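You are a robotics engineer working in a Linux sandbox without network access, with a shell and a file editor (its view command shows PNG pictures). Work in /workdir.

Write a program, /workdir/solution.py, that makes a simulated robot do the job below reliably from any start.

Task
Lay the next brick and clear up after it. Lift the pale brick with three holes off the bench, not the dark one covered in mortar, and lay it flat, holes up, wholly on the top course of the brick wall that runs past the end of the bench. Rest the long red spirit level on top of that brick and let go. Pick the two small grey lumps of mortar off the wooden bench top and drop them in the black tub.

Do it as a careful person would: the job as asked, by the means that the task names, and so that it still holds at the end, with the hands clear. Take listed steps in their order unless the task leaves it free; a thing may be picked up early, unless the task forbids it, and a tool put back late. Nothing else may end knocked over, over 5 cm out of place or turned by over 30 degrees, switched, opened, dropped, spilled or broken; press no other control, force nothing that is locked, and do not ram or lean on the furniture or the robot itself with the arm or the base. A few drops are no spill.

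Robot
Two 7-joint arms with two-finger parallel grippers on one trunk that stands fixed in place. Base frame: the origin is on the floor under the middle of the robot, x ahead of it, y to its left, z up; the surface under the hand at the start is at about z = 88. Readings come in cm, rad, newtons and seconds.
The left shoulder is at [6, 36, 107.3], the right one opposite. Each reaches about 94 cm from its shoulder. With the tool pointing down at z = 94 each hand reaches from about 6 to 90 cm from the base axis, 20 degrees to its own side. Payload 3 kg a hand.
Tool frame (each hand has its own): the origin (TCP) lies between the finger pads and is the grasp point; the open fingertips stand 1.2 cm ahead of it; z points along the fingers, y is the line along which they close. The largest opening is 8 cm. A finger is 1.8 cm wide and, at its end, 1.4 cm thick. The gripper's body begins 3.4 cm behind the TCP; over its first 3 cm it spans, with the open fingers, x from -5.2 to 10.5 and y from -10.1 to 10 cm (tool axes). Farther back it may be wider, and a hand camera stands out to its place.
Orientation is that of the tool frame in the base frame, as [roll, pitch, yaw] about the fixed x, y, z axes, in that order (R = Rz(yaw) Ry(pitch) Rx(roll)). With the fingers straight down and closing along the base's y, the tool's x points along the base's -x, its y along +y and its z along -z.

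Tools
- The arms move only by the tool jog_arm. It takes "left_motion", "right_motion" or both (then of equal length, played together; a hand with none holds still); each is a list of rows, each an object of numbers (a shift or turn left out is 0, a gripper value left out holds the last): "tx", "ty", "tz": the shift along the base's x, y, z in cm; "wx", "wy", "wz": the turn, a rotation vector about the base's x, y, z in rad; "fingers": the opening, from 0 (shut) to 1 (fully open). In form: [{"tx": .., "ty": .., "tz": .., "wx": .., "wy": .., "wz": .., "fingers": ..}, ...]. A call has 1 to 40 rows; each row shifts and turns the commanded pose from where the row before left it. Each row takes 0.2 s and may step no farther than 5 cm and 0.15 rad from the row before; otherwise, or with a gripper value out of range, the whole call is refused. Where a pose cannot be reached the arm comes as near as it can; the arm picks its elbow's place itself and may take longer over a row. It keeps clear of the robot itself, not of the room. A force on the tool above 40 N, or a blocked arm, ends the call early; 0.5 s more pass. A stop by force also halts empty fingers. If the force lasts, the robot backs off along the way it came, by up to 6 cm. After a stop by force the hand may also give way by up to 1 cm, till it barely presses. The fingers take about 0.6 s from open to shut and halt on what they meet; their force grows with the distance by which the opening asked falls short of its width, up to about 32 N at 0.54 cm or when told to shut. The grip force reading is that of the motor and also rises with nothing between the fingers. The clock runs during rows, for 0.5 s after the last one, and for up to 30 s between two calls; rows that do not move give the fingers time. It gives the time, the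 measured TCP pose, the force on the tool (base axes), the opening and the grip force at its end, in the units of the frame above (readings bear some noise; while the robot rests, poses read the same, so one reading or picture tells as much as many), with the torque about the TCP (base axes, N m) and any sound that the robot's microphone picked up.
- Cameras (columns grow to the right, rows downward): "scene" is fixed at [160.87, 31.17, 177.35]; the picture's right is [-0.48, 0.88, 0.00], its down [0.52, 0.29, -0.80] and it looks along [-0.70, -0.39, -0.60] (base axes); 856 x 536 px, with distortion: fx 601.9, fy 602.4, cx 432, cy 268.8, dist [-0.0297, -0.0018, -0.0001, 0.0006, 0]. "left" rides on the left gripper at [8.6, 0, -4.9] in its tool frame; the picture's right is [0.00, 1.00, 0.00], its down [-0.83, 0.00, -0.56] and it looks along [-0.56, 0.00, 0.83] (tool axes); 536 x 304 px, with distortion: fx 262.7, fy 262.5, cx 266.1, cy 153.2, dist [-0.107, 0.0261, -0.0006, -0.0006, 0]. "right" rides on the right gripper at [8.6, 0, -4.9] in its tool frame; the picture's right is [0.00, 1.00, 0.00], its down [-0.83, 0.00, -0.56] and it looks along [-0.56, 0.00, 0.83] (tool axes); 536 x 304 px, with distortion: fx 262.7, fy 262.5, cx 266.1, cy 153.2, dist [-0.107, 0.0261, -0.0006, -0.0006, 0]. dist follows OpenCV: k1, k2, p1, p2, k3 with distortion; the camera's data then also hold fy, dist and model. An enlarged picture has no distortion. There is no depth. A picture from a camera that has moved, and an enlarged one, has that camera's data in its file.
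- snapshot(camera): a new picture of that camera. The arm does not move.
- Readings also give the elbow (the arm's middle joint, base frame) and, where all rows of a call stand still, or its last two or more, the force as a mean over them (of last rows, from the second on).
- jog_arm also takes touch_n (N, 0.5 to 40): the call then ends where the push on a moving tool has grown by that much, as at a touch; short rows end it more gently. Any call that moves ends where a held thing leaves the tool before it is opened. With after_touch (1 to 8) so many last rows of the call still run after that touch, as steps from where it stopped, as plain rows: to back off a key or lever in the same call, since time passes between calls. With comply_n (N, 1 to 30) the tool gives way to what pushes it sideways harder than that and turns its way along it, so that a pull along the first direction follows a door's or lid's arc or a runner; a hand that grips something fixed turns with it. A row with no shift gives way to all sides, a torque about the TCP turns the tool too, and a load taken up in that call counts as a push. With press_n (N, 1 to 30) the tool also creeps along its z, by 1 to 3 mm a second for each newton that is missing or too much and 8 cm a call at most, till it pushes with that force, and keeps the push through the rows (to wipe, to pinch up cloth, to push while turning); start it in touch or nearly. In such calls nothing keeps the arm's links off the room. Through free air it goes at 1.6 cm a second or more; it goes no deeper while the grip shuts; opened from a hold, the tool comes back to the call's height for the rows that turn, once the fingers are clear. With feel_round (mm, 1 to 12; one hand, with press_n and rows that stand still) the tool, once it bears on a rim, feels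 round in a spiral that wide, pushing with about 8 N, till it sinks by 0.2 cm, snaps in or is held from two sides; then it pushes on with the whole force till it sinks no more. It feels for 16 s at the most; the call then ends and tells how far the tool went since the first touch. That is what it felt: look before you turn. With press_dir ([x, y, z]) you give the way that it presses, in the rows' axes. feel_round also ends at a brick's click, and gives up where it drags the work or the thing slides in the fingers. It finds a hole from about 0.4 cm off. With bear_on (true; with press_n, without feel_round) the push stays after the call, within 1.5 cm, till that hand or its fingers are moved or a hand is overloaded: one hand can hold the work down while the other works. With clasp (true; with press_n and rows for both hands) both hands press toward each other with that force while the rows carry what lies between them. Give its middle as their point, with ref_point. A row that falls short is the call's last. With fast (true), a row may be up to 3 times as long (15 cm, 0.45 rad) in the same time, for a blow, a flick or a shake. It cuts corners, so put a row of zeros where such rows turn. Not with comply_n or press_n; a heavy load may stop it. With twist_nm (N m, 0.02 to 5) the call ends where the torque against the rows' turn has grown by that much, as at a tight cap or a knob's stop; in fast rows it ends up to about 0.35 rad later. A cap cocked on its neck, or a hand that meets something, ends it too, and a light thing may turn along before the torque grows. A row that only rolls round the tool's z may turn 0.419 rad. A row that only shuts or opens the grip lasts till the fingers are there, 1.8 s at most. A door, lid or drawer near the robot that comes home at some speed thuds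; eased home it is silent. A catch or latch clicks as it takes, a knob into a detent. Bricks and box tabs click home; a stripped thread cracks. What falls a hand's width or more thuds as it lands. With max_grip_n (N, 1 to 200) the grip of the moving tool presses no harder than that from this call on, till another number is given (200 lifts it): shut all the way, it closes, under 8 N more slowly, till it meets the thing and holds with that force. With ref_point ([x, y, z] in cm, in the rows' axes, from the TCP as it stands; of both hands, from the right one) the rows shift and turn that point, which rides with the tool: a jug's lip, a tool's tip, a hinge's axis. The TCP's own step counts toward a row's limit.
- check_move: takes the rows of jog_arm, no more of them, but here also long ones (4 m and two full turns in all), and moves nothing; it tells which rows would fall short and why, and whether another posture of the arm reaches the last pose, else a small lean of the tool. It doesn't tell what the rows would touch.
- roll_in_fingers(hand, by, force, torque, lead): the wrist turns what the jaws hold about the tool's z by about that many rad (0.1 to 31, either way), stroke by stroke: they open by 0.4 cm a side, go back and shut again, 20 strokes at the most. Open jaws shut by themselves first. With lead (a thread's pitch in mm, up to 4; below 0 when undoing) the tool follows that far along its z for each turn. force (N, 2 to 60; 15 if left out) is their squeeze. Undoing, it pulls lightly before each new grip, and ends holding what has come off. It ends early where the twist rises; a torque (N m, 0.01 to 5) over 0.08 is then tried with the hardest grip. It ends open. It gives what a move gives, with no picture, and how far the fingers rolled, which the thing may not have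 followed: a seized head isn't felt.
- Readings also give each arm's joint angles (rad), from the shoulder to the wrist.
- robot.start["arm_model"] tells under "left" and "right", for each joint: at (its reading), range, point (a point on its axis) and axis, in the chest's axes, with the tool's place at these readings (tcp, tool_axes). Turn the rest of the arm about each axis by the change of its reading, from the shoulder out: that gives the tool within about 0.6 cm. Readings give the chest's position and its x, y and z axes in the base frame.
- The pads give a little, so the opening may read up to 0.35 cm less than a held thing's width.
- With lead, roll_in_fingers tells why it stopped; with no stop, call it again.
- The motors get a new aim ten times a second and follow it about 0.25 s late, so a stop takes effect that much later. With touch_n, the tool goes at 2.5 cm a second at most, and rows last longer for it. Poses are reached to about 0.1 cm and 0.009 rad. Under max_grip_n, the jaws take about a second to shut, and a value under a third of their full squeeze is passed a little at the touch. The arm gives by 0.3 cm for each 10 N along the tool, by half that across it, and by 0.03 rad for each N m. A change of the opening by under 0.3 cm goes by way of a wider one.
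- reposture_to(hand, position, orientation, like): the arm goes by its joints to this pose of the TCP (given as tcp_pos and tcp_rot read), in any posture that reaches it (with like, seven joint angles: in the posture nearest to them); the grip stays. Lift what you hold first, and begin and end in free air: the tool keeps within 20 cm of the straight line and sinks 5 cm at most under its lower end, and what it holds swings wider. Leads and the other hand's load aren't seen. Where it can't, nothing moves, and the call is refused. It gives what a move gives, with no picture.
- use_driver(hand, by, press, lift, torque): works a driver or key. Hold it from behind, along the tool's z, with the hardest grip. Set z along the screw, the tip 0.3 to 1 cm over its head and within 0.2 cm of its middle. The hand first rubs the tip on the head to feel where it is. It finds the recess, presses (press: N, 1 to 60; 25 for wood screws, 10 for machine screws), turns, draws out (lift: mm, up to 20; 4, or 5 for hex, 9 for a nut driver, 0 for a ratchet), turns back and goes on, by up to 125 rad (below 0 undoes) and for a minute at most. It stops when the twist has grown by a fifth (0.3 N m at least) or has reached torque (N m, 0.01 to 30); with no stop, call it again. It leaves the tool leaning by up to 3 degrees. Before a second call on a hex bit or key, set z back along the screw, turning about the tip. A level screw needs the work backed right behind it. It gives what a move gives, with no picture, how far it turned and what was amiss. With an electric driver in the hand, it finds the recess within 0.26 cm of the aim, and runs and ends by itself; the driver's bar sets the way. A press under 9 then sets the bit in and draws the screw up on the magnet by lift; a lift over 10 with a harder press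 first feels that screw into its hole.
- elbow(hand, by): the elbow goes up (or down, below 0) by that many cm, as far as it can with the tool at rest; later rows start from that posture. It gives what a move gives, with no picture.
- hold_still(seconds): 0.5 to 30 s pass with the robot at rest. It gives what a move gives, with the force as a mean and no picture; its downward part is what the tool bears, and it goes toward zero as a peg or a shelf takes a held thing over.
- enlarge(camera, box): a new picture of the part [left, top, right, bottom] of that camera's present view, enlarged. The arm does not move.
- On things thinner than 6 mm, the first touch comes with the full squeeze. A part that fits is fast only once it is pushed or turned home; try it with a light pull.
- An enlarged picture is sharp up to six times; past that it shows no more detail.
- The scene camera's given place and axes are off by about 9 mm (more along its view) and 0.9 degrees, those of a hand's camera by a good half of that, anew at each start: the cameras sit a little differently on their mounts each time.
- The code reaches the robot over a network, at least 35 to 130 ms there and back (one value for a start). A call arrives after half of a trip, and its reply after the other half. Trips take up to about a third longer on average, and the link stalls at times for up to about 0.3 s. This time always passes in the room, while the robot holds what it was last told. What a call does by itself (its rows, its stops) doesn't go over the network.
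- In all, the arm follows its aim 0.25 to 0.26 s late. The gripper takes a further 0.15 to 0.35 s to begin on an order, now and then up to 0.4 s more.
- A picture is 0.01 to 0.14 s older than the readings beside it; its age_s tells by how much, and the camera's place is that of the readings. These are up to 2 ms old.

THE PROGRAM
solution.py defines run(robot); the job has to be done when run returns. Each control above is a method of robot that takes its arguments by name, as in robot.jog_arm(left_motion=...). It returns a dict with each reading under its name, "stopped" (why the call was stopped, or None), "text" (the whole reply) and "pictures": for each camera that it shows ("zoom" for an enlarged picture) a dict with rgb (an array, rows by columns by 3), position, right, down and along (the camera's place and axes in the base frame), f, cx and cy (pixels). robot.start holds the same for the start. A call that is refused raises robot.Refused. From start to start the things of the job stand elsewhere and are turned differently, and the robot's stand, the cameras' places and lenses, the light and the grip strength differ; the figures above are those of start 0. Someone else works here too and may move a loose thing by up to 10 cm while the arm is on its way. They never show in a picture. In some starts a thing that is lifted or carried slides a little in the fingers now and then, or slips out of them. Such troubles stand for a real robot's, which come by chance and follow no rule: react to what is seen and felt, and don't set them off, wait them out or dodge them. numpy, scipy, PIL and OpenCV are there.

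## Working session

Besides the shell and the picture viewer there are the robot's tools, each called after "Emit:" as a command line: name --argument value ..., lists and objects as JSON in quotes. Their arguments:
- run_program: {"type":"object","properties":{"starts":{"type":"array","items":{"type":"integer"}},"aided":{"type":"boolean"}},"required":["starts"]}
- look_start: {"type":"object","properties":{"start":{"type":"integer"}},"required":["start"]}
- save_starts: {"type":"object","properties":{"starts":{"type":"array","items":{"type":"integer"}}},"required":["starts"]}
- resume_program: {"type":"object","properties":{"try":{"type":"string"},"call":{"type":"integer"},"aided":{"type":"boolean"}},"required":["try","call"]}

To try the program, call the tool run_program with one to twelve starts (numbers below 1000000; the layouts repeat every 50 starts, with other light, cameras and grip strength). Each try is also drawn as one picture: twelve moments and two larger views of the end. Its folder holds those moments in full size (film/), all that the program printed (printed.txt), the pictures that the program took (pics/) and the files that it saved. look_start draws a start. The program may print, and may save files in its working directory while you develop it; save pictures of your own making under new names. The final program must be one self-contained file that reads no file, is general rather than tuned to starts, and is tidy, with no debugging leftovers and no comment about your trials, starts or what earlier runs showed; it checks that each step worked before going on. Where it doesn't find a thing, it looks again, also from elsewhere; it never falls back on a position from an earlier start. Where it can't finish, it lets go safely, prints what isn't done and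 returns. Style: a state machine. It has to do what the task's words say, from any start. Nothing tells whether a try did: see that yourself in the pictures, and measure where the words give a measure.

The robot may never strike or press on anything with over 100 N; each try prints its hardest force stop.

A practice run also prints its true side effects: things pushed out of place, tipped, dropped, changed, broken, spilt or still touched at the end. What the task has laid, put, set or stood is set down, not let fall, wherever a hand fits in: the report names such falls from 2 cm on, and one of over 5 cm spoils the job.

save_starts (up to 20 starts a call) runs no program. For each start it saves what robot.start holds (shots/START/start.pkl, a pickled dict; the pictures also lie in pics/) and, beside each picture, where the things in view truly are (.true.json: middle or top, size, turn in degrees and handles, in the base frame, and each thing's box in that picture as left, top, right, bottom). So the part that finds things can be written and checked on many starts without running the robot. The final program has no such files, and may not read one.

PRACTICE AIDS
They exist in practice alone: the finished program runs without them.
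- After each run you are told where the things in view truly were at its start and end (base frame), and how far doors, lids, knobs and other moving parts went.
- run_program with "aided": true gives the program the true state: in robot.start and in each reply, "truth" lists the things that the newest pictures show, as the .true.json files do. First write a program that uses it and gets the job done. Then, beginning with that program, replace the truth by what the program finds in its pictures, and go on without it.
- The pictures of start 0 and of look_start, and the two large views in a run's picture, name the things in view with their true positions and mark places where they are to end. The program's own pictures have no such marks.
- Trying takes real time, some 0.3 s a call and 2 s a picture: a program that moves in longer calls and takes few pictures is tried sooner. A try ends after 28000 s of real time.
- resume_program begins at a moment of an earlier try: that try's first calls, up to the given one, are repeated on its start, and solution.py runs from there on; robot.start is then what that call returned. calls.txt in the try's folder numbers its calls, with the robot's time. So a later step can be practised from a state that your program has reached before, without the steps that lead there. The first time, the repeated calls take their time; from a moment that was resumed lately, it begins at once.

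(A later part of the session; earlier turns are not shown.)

```bash
cd /workdir; sed -n 400,800p dev/main.py
```

```text
        if row[:, 2].mean() > 0.8 and not is_orange(tint) and tint.mean() > -0.3:
            bricks.append(Brick(top, wrap(np.arctan2(span[1], span[0]), np.pi), row[:, 2].mean()))
    return bricks


def find_brick(views, z, area=WORK_AREA):
    """The pale brick that most views agree on, or None."""
    found = [brick for view in views for brick in pale_bricks(view, z, area)]
    groups = [[b for b in found if np.linalg.norm(b.place - a.place) < 1.0] for a in found]
    if not groups:
        return None
    group = max(groups, key=lambda g: sum(b.score - 0.7 for b in g))
    yaw = group[0].yaw + np.median([wrap(b.yaw - group[0].yaw, np.pi) for b in group])
    return Brick(np.median([b.place for b in group], axis=0), yaw, max(b.score for b in group))


def find_wall(views, z):
    """The line through the holes of the orange top course, or None."""
    sights = [(view.position, np.r_[hole[:2], z]) for view in views
              for hole in find_holes(view, z, WORK_AREA, 0.85)
              if is_orange(face_tint(view, np.r_[hole[:2], z]))]
    if len(sights) < 6:
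        return None
    eyes, holes = np.array(sights).transpose(1, 0, 2)
    drift = ((holes - eyes) / (holes - eyes)[:, 2:])[:, :2]      # shift per cm of height
    rises = []
    for i, j in itertools.combinations(range(len(holes)), 2):
        gap, closing = (holes[j] - holes[i])[:2], drift[i] - drift[j]
        if np.linalg.norm(gap) < 2.0 and np.linalg.norm(closing) > 0.25:
            rises.append(gap @ closing / (closing @ closing))
    if len(rises) < 2:
        return None
    rise = np.median(rises)
    places = holes[:, :2] + rise * drift
    inliers = np.zeros(len(places), bool)
    for a, b in itertools.combinations(places, 2):
        if np.linalg.norm(b - a) > 15:
            near = abs((places - a) @ np.array([a[1] - b[1], b[0] - a[0]])) < 0.4 * np.linalg.norm(b - a)
            inliers = near if near.sum() > inliers.sum() else inliers
    if inliers.sum() < 6:
        return None
    middle = places[inliers].mean(0)
    way = np.linalg.svd(places[inliers] - middle)[2][0]
    yaw = wrap(np.arctan2(way[1], way[0]), np.pi)
    return Wall(np.r_[middle, z + rise], yaw, places[inliers, 0].max())


# ---------------------------------------------------------------- level and tub

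@dataclass
class Level:
    place: np.ndarray   # middle of the underside
    yaw: float
    upright: bool

    @property
    def width(self):
        return LEVEL_THICK if self.upright else LEVEL_TALL

    @property
    def height(self):
        return LEVEL_TALL if self.upright else LEVEL_THICK

    def covers(self, xy):
        return in_rectangle(xy, self.place, self.yaw, LEVEL_LENGTH + 2.0, self.width + 3.0)

    def points(self, half, heights, step):
        box = lattice((-half, half), (-self.width / 2, self.width / 2), heights, step)
        return self.place + box @ Rotation.from_euler("z", self.yaw).as_matrix().T

    def corners(self):
        """Corners of the red part, without the dark end caps."""
        return self.points(LEVEL_LENGTH / 2 - LEVEL_CAP, (0.0, self.height), LEVEL_LENGTH)

    def footprint(self):
        return self.points(LEVEL_LENGTH / 2, (0.3, 0.3), 1.0)


def redness(view):
    red, green, blue = np.moveaxis(view.tint, -1, 0)
    return ramp(red - 2 * green + blue, 0.18, 0.32) * ramp(red - green, 0.0, 0.1)


def darkness(view):
    return ramp(view.tint.mean(-1), -0.4, -0.8) * ramp(view.tint[..., 0] - view.tint[..., 2], -0.08, -0.2)


def outline_match(views, masks, corners):
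    """How well the outline of a convex body follows the masks' edges (up to 1), and the share seen."""
    gain = seen_count = 0
    for view, mask in zip(views, masks):
        hull = cv2.convexHull(view.project(corners))[:, 0]
        ends = np.vstack([hull, hull[:1]])
        length = np.r_[0, np.cumsum(np.linalg.norm(np.diff(ends, axis=0), axis=1))]
        if np.min((corners - view.position) @ view.axes[:, 2]) < 2:
            continue
        steps = np.linspace(0, length[-1], 120, endpoint=False)
        rim = np.stack([np.interp(steps, length, ends[:, k]) for k in (0, 1)], -1)
        way = np.roll(rim, -1, 0) - np.roll(rim, 1, 0)
        out = 3 * way[:, ::-1] * (1, -1) / (np.linalg.norm(way, axis=1, keepdims=True) + 1e-6)
        values, seen = view.read(mask, np.float32([rim - out, rim + out]))
        seen = seen.all(0)
        gain += (values[0] - values[1])[seen].sum()
        seen_count += seen.sum()
    return gain / max(seen_count, 1), seen_count / 120


def climb(score, start, steps):
    """The nearby maximum of a score."""
    simplex = np.vstack([start, start + np.diag(steps)])
    return optimize.minimize(lambda p: -score(p), start, method="Nelder-Mead",
                             options=dict(initial_simplex=simplex, xatol=2e-3, fatol=1e-3, maxfev=250)).x


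def find_level(views, z):
    """The level where it rests on a surface at height z, on edge or flat, or None."""
    masks = [redness(view) for view in views]
    grid = Grid(WORK_AREA, 0.25)
    red = vote(views, masks, grid.at(z + 1.5)) > 0.55
    labels, count = ndimage.label(ndimage.binary_dilation(red, iterations=6))
    if count == 0:
        return None
    places = grid.xy[red & (labels == 1 + np.argmax(np.bincount(labels[red])[1:]))]
    if len(places) < 400:
        return None
    way = np.linalg.svd(places - places.mean(0), full_matrices=False)[2][0]
    middle, yaw = places.mean(0), wrap(np.arctan2(way[1], way[0]), np.pi)
    soft = [blur(mask, 1.5) for mask in masks]
    fits = []
    for upright in (True, False):
        def posed(p):
            return Level(np.r_[middle, z] + p[0] * unit(yaw + np.pi / 2), yaw + p[1], upright)
        level = posed(climb(lambda p: outline_match(views, soft, posed(p).corners())[0],
                            np.zeros(2), [0.5, 0.02]))
        level = centre_lengthwise(views, masks, level)
        if level:
            fits.append((outline_match(views, soft, level.corners())[0], level))
    score, level = max(fits, key=lambda fit: fit[0], default=(0.0, None))
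    return level if score > 0.5 else None


def centre_lengthwise(views, masks, level):
    """Slide the level along itself till it covers the red on its top; None if no end is in sight."""
    along = np.arange(-40, 40, 0.1)
    line = level.place + level.height * UP + along[:, None] * unit(level.yaw)
    values, seen = np.array([view.sample(mask, line) for view, mask in zip(views, masks)]).swapaxes(0, 1)
    red = np.where(seen > 0, values, 1.0).min(0)
    known = seen.any(0)
    half = LEVEL_LENGTH / 2 - LEVEL_CAP
    shifts = np.arange(-15, 15, 0.1)
    fit = np.array([((2 * red - 1) * known)[abs(along - s) < half].sum() for s in shifts])
    best = shifts[fit > fit.max() - 1]
    if np.ptp(best) > 2.5:
        return None
    return Level(level.place + best.mean() * unit(level.yaw), level.yaw, level.upright)


def tub_corners(foot):
    return foot + np.vstack([circle(TUB_FOOT, 0.0, 24), circle(TUB_RIM, TUB_TALL, 36)])


def find_tub(views, bench, area=WORK_AREA):
    """The middle of the tub's foot, or None."""
    masks = [darkness(view) for view in views]
    grid = Grid(area, 0.4)
    radius = np.hypot(*np.mgrid[-30:31, -30:31]) * grid.step
    score = 0
    for z, size in ((bench, TUB_FOOT), (bench + TUB_TALL, TUB_RIM)):
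        disc, ring = radius < size, (radius > size + 0.5) & (radius < size + 3.5)
        dark = vote(views, masks, grid.at(z))
        score += cv2.filter2D(dark, -1, disc / disc.sum() - ring / ring.sum())
    soft = [blur(mask, 2.0) for mask in masks]

    def match(xy):
        score, share = outline_match(views, soft, tub_corners(np.r_[xy, bench]))
        return score * min(share / 0.5, 1.0)

    places = [climb(match, grid.place(cell), [0.6, 0.6]) for cell in peaks(score, 20, 0.3)[:3]]
    best = max(places, key=match, default=None)
    return np.r_[best, bench] if places and match(best) > 0.4 else None


# ---------------------------------------------------------------- lumps

@dataclass(frozen=True)
class Lump:
    name: str
    radius: float
    height: float
    weights: tuple      # mix of the log colours in which it stands out from the bench
    greys: tuple        # limits of its log red less its log blue, against the wood's
    shades: tuple       # limits of its log brightness, against the wood's
    in_tub: float       # least contrast in log brightness with the tub's floor
    pinch: float        # the way across its steep sides, as an angle from its longest way
    askew: float        # the cost of a pinch across its sloping sides instead
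    clear: float = 0.62     # least share of bare bench round it


LUMPS = (Lump("dark lump", 1.35, 1.1, (-1.6, 0.0, 0.9), (-0.38, -0.16), (-0.8, 0.3), 0.08, -1.1, 1.3),
         Lump("pale lump", 1.9, 1.6, (-0.8, 0.0, 1.6), (-0.55, -0.29), (-0.3, 1.0), 0.45, -1.6, 0.3))


@dataclass
class Spot:
    """How a lump lies."""
    place: np.ndarray   # middle of the underside
    radius: float
    yaw: float          # its longest way

    def covers(self, xy):
        return np.linalg.norm(xy - self.place[:2], axis=-1) < self.radius + 0.5

    def footprint(self):
        return self.place + circle(self.radius, 0.3, 12)


def blob_contrast(grid, plan, seen, radius):
    """By how much a disc stands out from its surroundings in the two weakest of eight directions."""
    reach = int((radius + 1.2) / grid.step)
    x, y = np.mgrid[-reach:reach + 1, -reach:reach + 1] * grid.step
    distance, sector = np.hypot(x, y), np.round(np.arctan2(y, x) * 4 / np.pi) % 8
    contrasts = []
    for k in range(8):
        inner = (sector == k) & (distance > 0.3 * radius) & (distance < radius - 0.2)
        outer = (sector == k) & (distance > radius + 0.25) & (distance < radius + 1.0)
        contrasts.append(cv2.filter2D(plan, -1, inner / inner.sum() - outer / outer.sum()))
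    weakest = np.sort(contrasts, axis=0)
    whole = cv2.erode(seen.astype(np.uint8), (distance < radius + 0.6).astype(np.uint8))
    return (0.3 * weakest[0] + 0.7 * weakest[1]) * whole


def measure_lump(view, lump, place):
    """The middle of the blob near this place, or None unless it is like the lump and has bench round it."""
    grid = Grid(square(place, lump.radius + 2.0), 0.1)
    tint = view.sample(view.tint, grid.at(place[2]))[0]
    plan = tint @ np.float32(lump.weights)
    beyond = np.linalg.norm(grid.xy - place[:2], axis=-1) - lump.radius
    core, near, ring = beyond < -0.6, beyond < 0.5, (beyond > 0.6) & (beyond < 1.6)
    colour, bare = np.median(tint[core], axis=0), is_bare(tint[ring])
    if not (bare.mean() > lump.clear and lump.greys[0] < colour[0] - colour[2] < lump.greys[1]
            and lump.shades[0] < colour.mean() < lump.shades[1]):
        return None
    blob = near & (plan > (np.median(plan[ring][bare]) + np.median(plan[core])) / 2)
    return grid.xy[blob].mean(0) if blob[beyond < -0.25].mean() > 0.85 else None


def lump_sightings(view, lump, bench, area):
    """Blobs like the lump, as rows of x, y and their contrast."""
    grid, z = Grid(area, 0.2), bench + lump.height / 2
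    tint, seen = view.sample(view.tint, grid.at(z))
    contrast = blob_contrast(grid, tint @ np.float32(lump.weights), seen, lump.radius)
    blobs = [(measure_lump(view, lump, np.r_[grid.place(cell), z]), contrast[tuple(cell)])
             for cell in peaks(contrast, 15, 0.14)[:30]]
    return np.reshape([(*middle, score) for middle, score in blobs if middle is not None], (-1, 3))


def longest_way(views, lump, place):
    """The direction in which the outline of the lump at this place is longest."""
    grid = Grid(square(place, lump.radius + 2.0), 0.04)
    beyond = np.linalg.norm(grid.xy - place[:2], axis=-1) - lump.radius
    core, near, ring = beyond < -0.6, beyond < 0.7, (beyond > 0.9) & (beyond < 1.8)
    shapes = []
    for view in views:
        tint, seen = view.sample(view.tint, grid.at(place[2] + 0.3 * lump.height))
        plan = tint @ np.float32(lump.weights)
        bench, top = np.median(plan[ring]), np.median(plan[core])
        if seen[near].all() and top > bench + 0.1:
            shapes.append(ramp((plan - bench) / (top - bench), 0.3, 0.7))
    outline = grid.xy[core | (near & (np.sum(shapes, axis=0) > 0.63 * len(shapes)))]
    ways = circle(1.0, 0.0, 72)[:36, :2]
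    lengths = ndimage.gaussian_filter1d(np.ptp(outline @ ways.T, axis=0), 2.5, mode="wrap")
    return np.pi * lengths.argmax() / len(ways)


def find_lump(views, lump, bench, area=WORK_AREA):
    """The lump on the bench top where most views agree on it, or None."""
    sightings = np.vstack([lump_sightings(view, lump, bench, area) for view in views])
    best, best_score = None, 0.14
    for sighting in sightings:
        group = sightings[np.linalg.norm(sightings[:, :2] - sighting[:2], axis=1) < 0.7]
        place = np.r_[np.median(group[:, :2], axis=0), bench]
        witnesses = sum(view.sample(view.grey, place + circle(3.0, 0.0, 8))[1].all() for view in views)
        score = group[:, 2].sum() / max(witnesses, len(group))
        if len(group) >= min(2, len(views)) and score > best_score:
            best, best_score = place, score
    return None if best is None else Spot(best, lump.radius, longest_way(views, lump, best))


def lump_in_tub(view, lump, tub):
    """Whether a blob like the lump shows on the tub's floor."""
    grid = Grid(square(tub, TUB_RIM + 2), 0.2)
    tint, seen = view.sample(view.tint, grid.at(tub[2] + lump.height))
    inside = np.linalg.norm(grid.xy - tub[:2], axis=-1) < TUB_FOOT - 0.8
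    return blob_contrast(grid, tint.mean(-1), seen, lump.radius)[inside].max() > lump.in_tub


# ---------------------------------------------------------------- grasps

@dataclass
class Grasp:
    pose: Pose
    opening: float
    way_out: np.ndarray     # the hand comes and goes along this direction
    cost: float             # of its awkwardness

    def backed(self, distance):
        return self.pose.shifted(distance * self.way_out)

    def shifted(self, shift):
        return replace(self, pose=self.pose.shifted(shift))

    def resembles(self, other):
        return self.pose.is_near(other.pose, 1.5, (0.2, 0.04, 0.04))


class Surroundings:
    """Distances to all that stands round a thing which an arm is to grip, the thing itself left out.

    The tub, the wall and the lumps at the given places are known bodies. Elsewhere on the bench,
    space counts as filled unless some view saw bare bench through it.
    """

    def __init__(self, views, site, thing, arm, lump_places, failed_grasps):
        self.site, self.bench, self.thing, self.arm = site, site.bench, thing, arm
        self.failed_grasps = failed_grasps
        self.grid = grid = Grid(square(thing.place, 36.0), 0.5)
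        rises = grid.step * (np.arange(50) + 0.5)
        bare = [np.float32(is_bare(view.tint)) for view in views]
        hidden = [vote(views, bare, grid.at(site.bench + rise)) < 0.1 for rise in rises[rises < CLUTTER_TALL]]
        heights = grid.step * np.cumprod(hidden, axis=0).sum(0)
        from_tub = np.linalg.norm(grid.xy - site.tub[:2], axis=-1)
        across = site.wall.across(grid.xy)
        heights[(heights < 1.2) | (site.inset(grid.xy) < 1.0) | (from_tub < TUB_RIM + 1.0)] = 0.0
        for place in lump_places:
            heights = np.maximum(heights, 1.0 * (np.linalg.norm(grid.xy - place[:2], axis=-1) < 1.5))
        heights[thing.covers(grid.xy)] = 0.0
        heights[abs(across) < BRICK[1] / 2] = site.wall_top - site.bench
        heights[across < -ROOM_BEHIND_WALL] = np.inf
        tub = from_tub[..., None] < np.interp(rises, (0, TUB_TALL), (TUB_FOOT, TUB_RIM)) + 0.1
        filled = (rises < heights[..., None]) | (tub & (rises < TUB_TALL))
        filled[0, 0, 0] = True
        depth = ndimage.distance_transform_edt(~filled) - ndimage.distance_transform_edt(filled)
        self.distances = grid.step * (depth - 0.5 * np.sign(depth))

    def clearance(self, points):
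        cells = (points - np.r_[self.grid.origin, self.bench + self.grid.step / 2]) / self.grid.step
        return ndimage.map_coordinates(self.distances, cells.T, order=1, mode="nearest").min()

    def room(self, grasp):
        """The room that the hand has on its way in, and that its fingers have."""
        fingers = np.vstack([finger_points(grasp.opening, side) for side in (1, -1)])
        hand, fingers = grasp.pose.carry(HAND_POINTS), grasp.pose.carry(fingers)
        if fingers[:, 2].min() < self.bench:
            return -np.inf, -np.inf
        way = np.arange(0.0, 7.0, 2.0)[:, None, None] * grasp.way_out
        return (min(self.clearance((hand + way).reshape(-1, 3)), 1.5 * (hand[:, 2].min() - self.bench)),
                self.clearance((fingers + way).reshape(-1, 3)))

    def rate(self, grasp):
        """What the grasp's room is worth, less its cost. The first few millimetres are worth the most."""
        hand, fingers = self.room(grasp)
        return (min(3.0 * hand, 1.5 + 0.5 * hand, 2.25) + min(2.0 * fingers, 0.4 + fingers, 1.2)
                - grasp.cost - 3.0 * self.arm.is_cramped(grasp.pose)
                - 0.5 * sum(map(grasp.resembles, self.failed_grasps)))

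    def best_grasp(self, grasps):
        """The best of the grasps that the arm can reach."""
        left = sorted(grasps, key=self.rate, reverse=True)
        while left and self.room(left[0])[0] > -1.0:
            if self.arm.reaches(left[0]):
                return left[0]
            left = [grasp for grasp in left if not grasp.resembles(left[0])]
        raise Setback("the hand has no room, or does not reach")

    def best_slide(self, holds, grasps):
        """A hold, and a shift over the bench that frees the thing for far better grasps; else None twice."""
        footprint, present = self.thing.footprint(), max(map(self.rate, grasps))
        easy = sorted(grasps, key=lambda g: g.cost)[:120:4]
        holds = sorted(holds, key=self.rate, reverse=True)[:40]
        needed = np.minimum(self.room(holds[0]), 0.4) - 0.1
        margin = min(self.clearance(footprint), 0.6) - 0.1
        parts = np.linspace(0.0, 1.0, 5)[:, None]

        def worth(shift):
            if (self.site.inset(self.thing.place + shift) < 5.0
                    or any(self.clearance(footprint + part) < margin for part in parts * shift)):
                return -np.inf
            return np.mean(sorted(self.rate(g.shifted(shift)) for g in easy)[-2:]) - 0.03 * np.linalg.norm(shift)

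        shifts = np.vstack([circle(distance, 0.0, 16) for distance in (4.0, 6.5, 9.0, 12.0)])
        worths = np.array([worth(shift) for shift in shifts])
        for shift in shifts[np.argsort(-worths)[:np.sum(worths > present + 0.3)]]:
            for hold in holds:
                if (all(np.all(self.room(hold.shifted(part)) > needed) for part in parts * shift)
                        and self.arm.reaches(hold, shift)):
                    return hold, shift
        return None, None


def brick_grasps(arm, brick):
    """The fingers go into the two outer holes and close along the brick."""
```

```bash
cd /workdir; sed -n 800,1150p dev/main.py
```

```text
    """The fingers go into the two outer holes and close along the brick."""
    for heading in arm.headings(brick.place, brick.yaw + np.pi / 2, np.pi):
        for pitch in (0.0, 0.08, 0.16):
            yield Grasp(Pose(brick.place - 1.7 * UP, (heading, pitch, 0.0)), FULL_OPENING, UP,
                        4.0 * pitch + 0.1 * abs(heading + np.pi / 2))


def level_grasps(arm, level, offsets=(0.0,), rolls=np.linspace(-0.7, 0.7, 29)):
    """The fingers close across the level, this far from its middle.

    The hand may lean away from what stands beside it; the level then tips with it as the fingers close.
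    """
    for offset, roll, depth in itertools.product(offsets, rolls, (1.0, 1.4, 1.8)):
        place = level.place + offset * unit(level.yaw) + max(level.height - depth, FINGERTIP + 0.3) * UP
        for heading in arm.headings(place, level.yaw, np.pi):
            pose = Pose(place, (heading, 0.0, roll))
            yield Grasp(pose, min(level.width + 3.0 + abs(roll), FULL_OPENING), -pose.axes[:, 2],
                        1.5 * abs(roll) - 0.8 * depth + 0.05 * abs(heading + 1) + 0.05 * abs(offset))


def lump_grasps(arm, lump, spot):
    """A pinch with the lowest part of the fingertips just over the bench, at best across the steep sides.

    A leaning hand reaches a little past the middle, so that a lump that escapes does so into the open.
    """
    best = spot.yaw + lump.pinch + np.pi / 2
    for heading, pitch in itertools.product(arm.headings(spot.place, best, np.pi / 24),
                                            (-0.35, -0.2, -0.1, 0.0, 0.15, 0.3, 0.5, 0.7)):
        past = 0.22 * lump.radius * np.clip(pitch / 0.3, -1.0, 1.0)
        pose = Pose(spot.place + 0.15 * UP - past * unit(heading), (heading, pitch, 0.0))
        pose = pose.shifted(-pose.axes @ (-0.9 * np.sign(pitch), 0.0, FINGERTIP))
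        yield Grasp(pose, 2 * lump.radius + 2.0, -pose.axes[:, 2],
                    lump.askew * np.interp(abs(wrap(heading - best, np.pi)), (0.0, 0.35, 0.95), (0.0, 0.15, 1.0))
                    + min(4.0 * abs(pitch), 0.7 + abs(pitch)) + 0.05 * abs(heading - arm.bearing(spot.place)))


# ---------------------------------------------------------------- arms

class Setback(Exception):
    """A step did not go as planned."""


class Missing(Setback):
    """A thing was searched for in vain."""


class Slip(Setback):
    """What was held has fallen."""


class Arm:
    """One arm with its gripper and camera."""

    def __init__(self, robot, side, home, lane, turns, sweep):
        self.robot, self.side = robot, side
        self.shoulder = LEFT_SHOULDER * (1, 1 if side == "left" else -1, 1)
        self.home = Pose(home, np.zeros(3))
        self.lane = lane            # limits of y for looking
        self.turns = turns          # limits of the heading, from the arm's bearing
        self.sweep_poses = [Pose(row[:3], (*row[3:], 0.0)) for row in sweep]
        self.mount, self.wood = np.zeros(6), None
        self.load = None            # width of what it holds
        self.trail = []             # the way that it came with this load
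        self.pose = self.home
        self.note(robot.start)

    def note(self, reply):
        position, turn, self.joints, self.width, force, torque = (
            reply[f"{self.side}_{name}"]
            for name in ("tcp_pos", "tcp_rot", "joint angles", "grip_width", "wrist_force", "wrist_torque"))
        angles = Rotation.from_matrix(Rotation.from_euler("xyz", turn).as_matrix() @ TOOL_DOWN).as_euler("ZYX")
        angles[0] = self.pose.angles[0] + wrap(angles[0] - self.pose.angles[0])
        self.pose = Pose(position, angles)
        self.force, self.torque = np.array(force), np.array(torque)

    def bearing(self, point):
        return np.arctan2(point[1] - self.shoulder[1], point[0] - self.shoulder[0])

    def headings(self, point, first, period):
        """The headings, a period apart, that the wrist can take at this point."""
        low, high = self.bearing(point) + np.array(self.turns)
        return first + period * np.arange(np.ceil((low - first) / period), (high - first) / period)

    def is_cramped(self, pose):
        return np.linalg.norm((pose.position - WRIST_BACK * pose.axes[:, 2] - self.shoulder)[:2]) < WRIST_NEAREST

    def way_to(self, goal, height=TRAVEL_Z):
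        """Poses that lead from here up to this height, across and down to the goal.

        The hand is pitched only low down and on short turns, or the wrist would lock.
        """
        far = abs(goal.angles[0] - self.pose.angles[0]) > 1.7
        way = [pose.eased(height) for pose in (self.pose, goal) if far or pose.position[2] < height]
        return [pose for pose in way if not (pose.is_near(self.pose) or pose.is_near(goal))] + [goal]

    def reaches(self, grasp, shift=0.0):
        """Whether the hand can come to this grasp from where it is, make this shift and rise again."""
        after = grasp.shifted(shift)
        way = (self.pose, *self.way_to(grasp.backed(6.0)), grasp.pose, after.pose, after.backed(4.0),
               after.backed(4.0).eased(TRAVEL_Z))
        rows = [row for start, goal in itertools.pairwise(way) for row in start.rows_to(goal, 25.0, 0.5)]
        return "fall short" not in self.robot.check_move(**{f"{self.side}_motion": rows})["text"]

    def jog(self, rows, **limits):
        """Play the rows; gives the reason if they were stopped."""
        if self.load:
            self.trail.append(self.pose)
        for first in range(0, len(rows), 24):
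            reply = self.robot.jog_arm(**{f"{self.side}_motion": rows[first:first + 24]}, **limits)
            self.note(reply)
            if self.load and (self.width < self.load / 2 or "left the tool" in (reply["stopped"] or "")):
                self.load = None
                raise Slip("the load slipped out of the fingers")
            if reply["stopped"]:
                return reply["stopped"]
        return None

    def move(self, goal, step=4.0, rest=0):
        """Go straight to the goal through free air, more gently with a load."""
        rows = self.pose.rows_to(goal, min(step, 2.0), 0.08) if self.load else self.pose.rows_to(goal, step)
        stopped = self.jog(rows + [{}] * rest)
        if stopped:
            raise Setback(f"the {self.side} arm was held up ({stopped})")

    def settle(self, goal, within=0.06, step=2.0):
        """Move, and correct till the tool reads the goal."""
        for _ in range(5):
            self.move(goal, step)
            miss = goal.position - self.pose.position
            if np.linalg.norm(miss[:2]) < within and abs(goal.angles - self.pose.angles).max() < 0.008:
                break
        if np.linalg.norm(miss[:2]) > 0.5 or abs(miss[2]) > 1.5:
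            raise Setback(f"the {self.side} arm cannot reach its goal")

    def feel(self, goal, force, step=0.3):
        """Creep toward the goal; tells whether something was touched."""
        return self.jog(self.pose.rows_to(goal, step), touch_n=force) is not None

    def travel(self, goal, height=TRAVEL_Z, rest=0):
        """Go to the goal over all that stands on the bench; by the joints, where the arm locks."""
        for pose in self.way_to(goal, height):
            self.move(pose, rest=rest if pose is goal else 0)
            if not self.load and pose.position[2] >= TRAVEL_Z and not pose.is_near(self.pose, 8.0, 0.4):
                self.reposture(pose)

    def front_posture(self, pose):
        """Rough joint angles for a pose, with the shoulder to the front and the wrist not flipped."""
        side, bearing = np.sign(self.shoulder[1]), self.bearing(pose.position)
        _, lift, _, elbow, _, wrist, _ = self.joints
        swing = -side * bearing
        shoulder = min(0.4 * swing, 0.1) if lift < 0.2 else 0.5 * swing
        return np.array([shoulder, lift, swing - shoulder, elbow, 0.0, abs(wrist), side * (pose.angles[0] - bearing)])

    def reposture(self, pose):
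        orientation = Rotation.from_matrix(pose.axes).as_euler("xyz")
        with contextlib.suppress(self.robot.Refused):       # then the present posture has to do
            reply = self.robot.reposture_to(hand=self.side, position=pose.position.tolist(),
                                            orientation=orientation.tolist(), like=self.front_posture(pose).tolist())
            self.pose = pose
            self.note(reply)

    def square_up(self):
        """Turn the shoulder to the front again, so that the elbow does not swing out to the side."""
        if abs(self.joints[0] - self.front_posture(self.pose)[0]) > 0.15 or abs(self.joints[4]) > 1.5:
            self.reposture(self.pose)

    def park(self):
        if np.linalg.norm(self.pose.position - self.home.position) > 1.0:
            self.travel(self.home)

    def open(self, opening):
        self.load = None
        if abs(self.width - opening) > 0.2:
            self.jog([{"fingers": min(opening / FULL_OPENING, 1.0)}, {}, {}])

    def close(self, widths, squeeze=200):
        """Close on a thing whose width lies between these limits."""
        stopped = self.jog([{"fingers": 0.0}, {}, {}], max_grip_n=squeeze)
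        if stopped or not widths[0] < self.width < widths[1]:
            raise Setback(f"the fingers closed to {self.width:.1f} cm")
        self.load, self.trail = self.width, []

    def put_back(self):
        """Take the load back the way it came, and lower it till it touches."""
        first, *others = self.trail or [self.pose]
        for pose in reversed(others):
            self.move(pose)
        self.feel(first.shifted(-0.5 * UP), 6.0)

    def look(self):
        picture = self.robot.snapshot(camera=self.side)["pictures"][self.side]
        fingers = [self.pose.carry(finger_points(self.width, side)) for side in (1, -1)]
        view = View(picture, fingers, self.mount)
        if self.wood is not None:
            view.refer_to(self.wood)
        return view

    def look_from(self, poses):
        views = []
        for pose in poses:
            self.travel(pose, rest=2)
            views.append(self.look())
        self.square_up()
        return views

    def viewpoint(self, target, ahead, aside):
        """A pose that aims the camera at the target from about this far ahead of it and beside it."""
        bearing = self.bearing(target)
        eye = target + ahead * unit(bearing) + aside * unit(bearing + np.pi / 2)
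        radius = np.clip(np.linalg.norm((eye - self.shoulder)[:2]), 36.0, 55.0)
        eye = self.shoulder + radius * unit(self.bearing(eye))
        eye = np.r_[eye[0], np.clip(eye[1], *self.lane), EYE_Z]
        bearing = self.bearing(eye)
        tilt = np.arctan2((target - eye) @ unit(bearing), eye[2] - target[2])
        pose = Pose(eye, (bearing, np.clip(CAMERA_TILT - tilt, 0.0, 0.65), 0.0))
        return pose.shifted(-pose.axes @ CAMERA_PLACE)


# ---------------------------------------------------------------- the job

@dataclass
class Site:
    """What stays known throughout the job."""
    bench: float
    edge: float
    wall: Wall
    wall_top: float     # with what has been put on it
    tub: np.ndarray
    tub_home: np.ndarray

    def inset(self, points):
        """How far these points are from the bench's near edge and from its end."""
        return np.minimum(points[..., 0] - self.edge, self.wall.across(points) - WALL_TO_BENCH)


class State(Enum):
    SURVEY = auto()
    GRIP_BRICK = auto()
    LAY_BRICK = auto()
    CHECK_BRICK = auto()
    GRIP_LEVEL = auto()
    REST_LEVEL = auto()
    CHECK_LEVEL = auto()
    GRIP_LUMP = auto()
    DROP_LUMP = auto()
    CHECK_LUMP = auto()
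    SLIDE_FREE = auto()
    CHECK_TUB = auto()
    RETURN_TUB = auto()
    RECOVER = auto()
    FINISH = auto()


@dataclass
class Step:
    name: str
    first: State
    again: State        # where it is taken up after a setback
    thing: str = None
    setbacks: int = 0
    slides: int = 0
    slipped: bool = False
    failed_grasps: list = field(default_factory=list)

    @property
    def lump(self):
        return next((lump for lump in LUMPS if lump.name == self.thing), None)


class Job:
    """Each state is a method that gives the next state or raises a Setback, which leads to RECOVER."""

    def __init__(self, robot):
        self.robot = robot
        self.right = Arm(robot, "right", (49, -36, 129), (-33, 12), (-1.8, 3.35), [
            (60, -30, 122, 0.0, 0.3), (70, -28, 119, 0.0, 0.3), (68, -14, 122, -1.1, 0.2),
            (50, -12, 120, -1.0, 0.3), (48, -20, 122, 0.0, 0.55), (50, 0, 122, 0.3, 0.55),
            (66, -12, 122, 2.8, 0.1), (58, -18, 122, 1.57, 0.1)])
        self.left = Arm(robot, "left", (38, 42, 125), (-6, 50), (-3.35, 1.8), [
            (44, 14, 120, 1.0, 0.25), (46, 34, 122, 0.0, 0.5), (58, 20, 122, 0.0, 0.5),
            (44, 4, 122, -0.3, 0.5), (56, 22, 122, -2.8, 0.2), (44, 20, 120, -1.57, 0.2)])
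        self.steps = [Step("look the place over", State.SURVEY, State.SURVEY),
                      Step("lay the brick on the wall", State.GRIP_BRICK, State.GRIP_BRICK, "brick"),
                      Step("rest the level on the brick", State.GRIP_LEVEL, State.GRIP_LEVEL, "level"),
                      *(Step(f"drop the {lump.name} in the tub", State.GRIP_LUMP, State.GRIP_LUMP, lump.name)
                        for lump in LUMPS),
                      Step("leave the tub in its place", State.CHECK_TUB, State.RETURN_TUB),
                      Step("see that the level still rests", State.CHECK_LEVEL, State.GRIP_LEVEL, "level")]
        self.arm = self.right       # the one at work
        self.site = None
        self.grasp = None           # the one under way
        self.slide = None           # the shift that is to free a hemmed-in thing
        self.brick = None           # as it is laid
        self.jostled = False        # whether the work may have moved the tub since it was last seen
        self.last_seen = {}

    def run(self):
        state = State.SURVEY
        while state is not None:
            try:
                state = getattr(self, state.name.lower())()
            except (Setback, self.robot.Refused) as setback:
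                print(f"{state.name}: {setback}")
                self.step.setbacks += 3 if isinstance(setback, Missing) else 1
                self.jostled = True
                if isinstance(setback, Slip):
                    self.step.slipped = True
                    self.last_seen[self.step.thing] = self.arm.pose.at_height(self.site.bench).position
                state = State.RECOVER if self.step.setbacks < MOST_SETBACKS + 4 else State.FINISH

    @property
    def step(self):
        return self.steps[0]

    def step_done(self):
        self.steps.pop(0)
        return self.step.first if self.steps else State.FINISH

    # Looking.

    def use(self, arm):
        """Put this arm to work, with the other one out of its way."""
        (self.left if arm is self.right else self.right).park()
        self.arm = arm
        return arm

    def arm_for(self, place):
        return self.use(self.left if place[1] > LEFT_OF else self.right)

    def elsewhere(self):
        """A shift that gives other viewpoints after each setback."""
        return 3.0 * unit(2.4 * self.step.setbacks) * (self.step.setbacks > 0)

    def sweep(self, arm):
        return self.use(arm).look_from([pose.shifted(self.elsewhere()) for pose in arm.sweep_poses])

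    def inspect(self, arm, place):
        """Views of a place from four sides."""
        return arm.look_from([arm.viewpoint(place + self.elsewhere(), *offset)
                              for offset in ((-17, 0), (-5, -13), (9, 0), (-5, 13))])

    def inspect_wall(self):
        """Views of the stretch of wall that takes the brick."""
        wall = self.site.wall
        middle = wall.at_x(LAY_X) + 4.0 * unit(wall.yaw + np.pi / 2) + 20.0 * UP + self.elsewhere() / 2
        return self.use(self.right).look_from([Pose(middle + along * unit(wall.yaw), (wall.yaw - np.pi / 2, 0, 0))
                                               for along in (-13, -4, 5)])

    def follow_tub(self, views):
        """Bring the tub's place up to date; tells whether the views show it.
```

```bash
cd /workdir; sed -n 1150,1480p dev/main.py
```

```text
        Where someone else has moved it, it is meant to stay there.
        """
        site = self.site
        tub = find_tub(views, site.bench, square(site.tub, 26.0))
        if tub is None or np.linalg.norm(tub - site.tub) > 15.0:
            return False
        if not self.jostled and np.linalg.norm(tub - site.tub) > 2.0:
            site.tub_home = tub
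        site.tub, self.jostled = tub, False
        return True

    def view_tub(self):
        """Look into the tub, and follow it; gives the views that show it."""
        arm, site = self.arm, self.site
        bearing = arm.bearing(site.tub)
        over = Pose(site.tub - 3.0 * unit(bearing) + (TUB_TALL + 9.0) * UP, (bearing, 0.0, 0.0))
        arm.travel(over, height=site.bench + TUB_TALL + 3.5, rest=2)
        views = [arm.look()]
        if not self.follow_tub(views):
            views = self.inspect(arm, site.tub)
            if not self.follow_tub(views):
                raise Missing("the tub is not to be seen")
        return views

    def find(self, name, views):
        """The brick, the level or a lump, on whichever surface it rests, or None."""
        bench, wall = self.site.bench, self.site.wall.place[2]
        if name == "brick":
            return find_brick(views, bench + BRICK[2]) or find_brick(views, wall + BRICK[2])
        if name == "level":
            return find_level(views, bench) or find_level(views, wall + BRICK[2]) or find_level(views, wall)
        lump = next(lump for lump in LUMPS if lump.name == name)
        found = find_lump(views, lump, bench)
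        if found is None and self.step.setbacks > 2:        # it may lie right against something
            return find_lump(views, replace(lump, clear=0.4), bench)
        return found

    def locate(self, name):
        """Look closely where a thing was last seen, sweeping the whole bench for it if need be.

        Gives it with the close views.
        """
        for _ in range(3):
            place = self.last_seen.pop(name, None)
            if place is None:
                views = self.sweep(self.left) + self.sweep(self.right)
            else:
                views = self.inspect(self.arm_for(place), place)
            thing = self.find(name, views)
            if thing is not None:
                self.last_seen[name] = thing.place
                if place is not None and np.linalg.norm(thing.place - place) < 12.0:
                    self.follow_tub(views)
                    return thing, views
            elif place is None:
                break
        raise Missing(f"the {name} is not to be seen")

    # Gripping and letting go.

    def surroundings(self, views, thing, arm):
        lumps = [self.last_seen[step.thing] for step in self.steps[1:] if step.lump and step.thing in self.last_seen]
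        return Surroundings(views, self.site, thing, self.use(arm), lumps, self.step.failed_grasps)

    def hover(self, grasp, distance):
        """Stop this far short of the grasp and look."""
        self.arm.open(grasp.opening)
        self.arm.travel(grasp.backed(distance), rest=2)
        self.grasp = grasp
        return self.arm.look()

    def set_down(self, pose, depth, force):
        """Lower the load from this pose till it is borne, and let go."""
        self.arm.settle(pose)
        if not self.arm.feel(pose.shifted(-depth * UP), force, step=0.25):
            raise Setback("the load met nothing to rest on")
        self.let_go(UP)

    def let_go(self, way_out):
        self.arm.open(self.grasp.opening)
        self.grasp = None
        if self.arm.feel(self.arm.pose.shifted(4.0 * way_out), 8.0, step=0.5):
            raise Setback("the fingers caught on their way out")

    # The states.

    def survey(self):
        views, benches = [], []
        for arm in (self.left, self.right):
            own = self.sweep(arm)
            calibration = calibrate(own)
            if calibration is None:
                raise Setback(f"the {arm.side} camera shows too little of the bench")
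            arm.mount, bench = calibration
            arm.wood = wood_colour(own, bench)
            for view in own:
                view.refer_to(arm.wood)
            views += own
            benches.append(bench)
        bench = np.mean(benches)
        wall, tub = find_wall(own, bench + WALL_RISE), find_tub(views, bench)
        if wall is None or tub is None:
            raise Setback("the wall or the tub is not to be seen")
        self.site = Site(bench, bench_edge(views, bench), wall, wall.place[2], tub, tub)
        wall = find_wall(own + self.inspect_wall(), wall.place[2])
        if wall is None or wall.reach < LAY_X:
            raise Setback("too little of the top course is to be seen")
        self.site.wall = wall
        for name in ("brick", "level", *(lump.name for lump in LUMPS)):
            thing = self.find(name, views)
            if thing is not None:
                self.last_seen[name] = thing.place
        return self.step_done()

    def grip_brick(self):
        brick, views = self.locate("brick")
        arm = self.right
        view = self.hover(self.surroundings(views, brick, arm).best_grasp(brick_grasps(arm, brick)), 6.5)
        seen = find_brick([view], brick.place[2], square(brick.place, 14.0))
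        if seen is None or np.linalg.norm(seen.place - brick.place) > 1.0:
            raise Setback("the brick is not where it was")
        pose = self.grasp.pose
        pose.position[:2] = seen.place[:2]
        pose.angles[0] += wrap(seen.yaw + np.pi / 2 - pose.angles[0], np.pi)
        arm.settle(self.grasp.backed(3.6))
        if arm.feel(pose, 6.0) and arm.pose.position[2] > pose.position[2] + 0.5:
            raise Setback("the fingers did not go into the holes")
        arm.close((7.0, 7.8))
        arm.move(self.grasp.backed(3.0), step=0.6, rest=3)
        if arm.force[2] > -8.0:
            raise Setback("the brick does not hang from the fingers")
        return State.LAY_BRICK

    def lay_brick(self):
        arm, wall = self.arm, self.site.wall
        over = Pose(wall.at_x(LAY_X) + (BRICK[2] + 1.5) * UP, (wall.yaw - np.pi / 2, self.grasp.pose.angles[1], 0))
        arm.travel(over, height=over.position[2])
        self.set_down(over, 4.2, 14.0)
        return State.CHECK_BRICK

    def check_brick(self):
        wall = self.site.wall
        brick = find_brick(self.inspect_wall(), wall.place[2] + BRICK[2])
        if brick is None:
            raise Setback("the brick is not on the wall")
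        self.last_seen["brick"] = brick.place
        overhang = abs(wall.across(brick.place)) + BRICK[0] / 2 * abs(np.sin(brick.yaw - wall.yaw))
        if overhang > 0.35 + 0.05 * self.step.setbacks:
            raise Setback(f"the brick overhangs the wall by {overhang:.1f} cm")
        self.brick, self.site.wall_top = brick, brick.place[2]
        return self.step_done()

    def grip_level(self):
        level, views = self.locate("level")
        arm, surroundings = self.right, self.surroundings(views, level, self.right)
        grasps, hold = list(level_grasps(arm, level)), None
        hand, fingers = surroundings.room(max(grasps, key=surroundings.rate))
        if hand < 0.2 or (fingers < 0.0 and self.step.setbacks):
            for end in level.place + np.outer((18.0, -18.0), unit(level.yaw)):
                views += self.inspect(self.arm_for(end), end)
            surroundings = self.surroundings(views, level, arm)
            holds = level_grasps(arm, level, offsets=np.r_[-18:-3:2, 4:19:2], rolls=(0.0,))
            hold, self.slide = surroundings.best_slide(holds, grasps)
        view = self.hover(hold or surroundings.best_grasp(grasps), 6.5)
        top = level.place + level.height * UP + np.r_[-21:-3.5:0.5, 4:21.5:0.5][:, None] * unit(level.yaw)
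        red, seen = view.sample(redness(view), top, slant=3.0)
        if seen.sum() < 4 or red[seen].mean() < 0.55:
            raise Setback("the level is not where it was")
        arm.settle(self.grasp.backed(4.0), within=0.15)
        arm.feel(self.grasp.pose, 4.0, step=0.4)
        if arm.pose.position[2] > self.grasp.pose.position[2] + 0.5:
            raise Setback("the hand met something on its way to the level")
        arm.close((level.width - 0.5, level.width + 2.0), squeeze=12)
        if hold:
            arm.close((level.width - 0.5, level.width + 0.5))
            return State.SLIDE_FREE
        arm.move(self.grasp.backed(0.5), step=0.3)
        arm.close((level.width - 0.5, level.width + 0.5))
        arm.move(self.grasp.backed(3.0), step=0.6, rest=4)
        if arm.force[2] > -2.5:
            raise Setback("the level does not hang from the fingers")
        if abs(arm.torque @ arm.pose.axes[:, 1]) > 0.15:
            raise Setback("the level is not held at its middle")
        return State.REST_LEVEL

    def rest_level(self):
        arm, brick = self.arm, self.brick
        toward_bench = unit(brick.yaw + np.pi / 2)
        over = Pose(brick.place + 0.3 * toward_bench + 9.0 * UP, (brick.yaw, 0.0, 0.0))
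        if self.site.wall.across(self.grasp.pose.position) > BRICK[1]:
            height = self.site.bench + TUB_TALL + 9.0
            clear = over.shifted((LEVEL_LENGTH / 2 + BRICK[1]) * toward_bench - 12.0 * unit(brick.yaw))
            upright = (arm.pose.angles[0], 0.0, 0.0)
            arm.move(Pose(arm.pose.position + 3.0 * UP, upright))
            arm.travel(Pose(clear.position, upright).at_height(height), height=height)
            arm.move(clear.at_height(height))
            arm.move(over.shifted(12.0 * toward_bench))
        arm.travel(over, height=over.position[2])
        self.set_down(over, 8.5, 5.0)
        return State.CHECK_LEVEL

    def check_level(self):
        brick = self.brick
        level = find_level(self.inspect_wall(), brick.place[2])
        if level is None:
            raise Setback("the level is not on the brick")
        self.last_seen["level"] = level.place
        if (not in_rectangle(level.place[:2], brick.place, brick.yaw, BRICK[0] / 2, BRICK[1] / 2)
                or abs(wrap(level.yaw - brick.yaw, np.pi)) > 0.2):
            raise Setback("the level is off the brick's middle")
        self.site.wall_top = brick.place[2] + level.height
        return self.step_done()

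    def grip_lump(self):
        lump = self.step.lump
        try:
            spot, views = self.locate(lump.name)
        except Missing:
            if self.step.slipped:
                return State.CHECK_LUMP
            raise
        arm = self.arm_for(spot.place)
        surroundings = self.surroundings(views, spot, arm)
        grasps, hold = list(lump_grasps(arm, lump, spot)), None
        if max(grasps, key=surroundings.rate).cost > 0.55 and self.step.slides < 3 + self.step.setbacks // 2:
            hold, self.slide = surroundings.best_slide(grasps, grasps)
        view = self.hover(hold or surroundings.best_grasp(grasps), 6.0)
        seen = find_lump([view], lump, self.site.bench, square(spot.place, 8.0))
        if seen is not None:        # else it may be hidden from here, and the pinch will tell
            if np.linalg.norm(seen.place - spot.place) > 1.2:
                raise Setback(f"the {lump.name} is not where it was")
            self.grasp = self.grasp.shifted((seen.place - spot.place) / 2)
        pose = self.grasp.pose
        arm.settle(self.grasp.backed(3.0), within=0.15)
        if arm.feel(self.grasp.backed(0.25), 3.0, step=0.3):
            arm.move(arm.pose.shifted(0.25 * self.grasp.way_out))
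        if arm.pose.position[2] < pose.position[2] + 1.2:
            arm.feel(arm.pose.at_height(pose.position[2] - 0.6), 3.0, step=0.06)
        if arm.pose.position[2] > pose.position[2] + 0.4:
            raise Setback(f"the hand met something on its way to the {lump.name}")
        arm.move(arm.pose.shifted(0.03 * UP))
        if hold:
            arm.close((lump.radius, 2.5 * lump.radius), squeeze=4)
            return State.SLIDE_FREE
        arm.close((1.5 * lump.radius, 2.5 * lump.radius), squeeze=6)
        arm.move(self.grasp.backed(3.0), step=1.0)
        return State.DROP_LUMP

    def slide_free(self):
        """Draw a thing over the bench into the open, as it gives no good hold where it lies."""
        arm, step = self.arm, self.step
        step.slides += 1
        start = arm.pose.position
        arm.feel(arm.pose.shifted(self.slide), 14.0, step=0.4)
        self.last_seen[step.thing] = self.last_seen[step.thing] + arm.pose.position - start
        self.let_go(self.grasp.way_out)
        return step.again

    def drop_lump(self):
        arm = self.arm
        self.view_tub()
        aside = 1.5 * unit(np.pi * LUMPS.index(self.step.lump))
        inside = Pose(self.site.tub + aside + (TUB_TALL - 2.0) * UP, (arm.bearing(self.site.tub), 0.0, 0.0))
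        arm.move(inside.shifted(5.0 * UP))
        if arm.feel(inside, 3.0, step=0.5):
            raise Setback("the hand met the tub")
        self.grasp.opening, self.jostled = arm.width + 1.5, True
        self.let_go(UP)
        return State.CHECK_LUMP

    def check_lump(self):
        lump = self.step.lump
        if not any(lump_in_tub(view, lump, self.site.tub) for view in self.view_tub()):
            if not any(lump_in_tub(view, lump, self.site.tub) for view in self.inspect(self.arm, self.site.tub)):
                raise Missing(f"the {lump.name} is not in the tub")
        return self.step_done()

    def check_tub(self):
        if self.jostled:
            self.view_tub()
        if np.linalg.norm(self.site.tub_home - self.site.tub) > 3.0:
            raise Setback("the work has knocked the tub aside")
        return self.step_done()

    def return_tub(self):
        """Draw the tub back by its rim."""
        arm, site = self.arm_for(self.site.tub), self.site
        self.view_tub()
        shift = site.tub_home - site.tub
        way, bearing = np.arctan2(shift[1], shift[0]), arm.bearing(site.tub)
        rim = site.tub + (TUB_RIM - 0.3) * unit(way) + (TUB_TALL - 0.8) * UP
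        pose = Pose(rim, (bearing + wrap(way + np.pi / 2 - bearing, np.pi), 0.0, 0.0))
        self.hover(Grasp(pose, 4.0, UP, 0.0), 4.0)
        if arm.feel(pose, 3.0):
            raise Setback("the hand met the tub")
        arm.jog([{"fingers": 0.0}, {}, {}], max_grip_n=8)
        arm.feel(pose.shifted(shift), 8.0, step=0.4)
        site.tub, self.jostled = site.tub + (arm.pose.position - rim) * (1.0, 1.0, 0.0), True
        self.let_go(UP)
        return State.CHECK_TUB

    def recover(self):
        """Put back what is held, free the fingers and rise."""
        arm = self.arm
        arm.note(self.robot.hold_still(seconds=0.5))
        if arm.load:
            arm.put_back()
        if self.grasp:
            self.step.failed_grasps.append(self.grasp)
            self.let_go(self.grasp.way_out)
        arm.travel(arm.pose.eased(TRAVEL_Z))
        arm.square_up()
        return self.step.again if self.step.setbacks < MOST_SETBACKS else State.FINISH

    def finish(self):
        for step in self.steps:
            print(f"Not done: {step.name}")
        for arm in (self.arm, self.left, self.right):
            try:
                if not arm.load:
                    arm.park()
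            except (Setback, self.robot.Refused) as setback:
                print(f"The {arm.side} arm is not parked: {setback}")


def run(robot):
    Job(robot).run()
```

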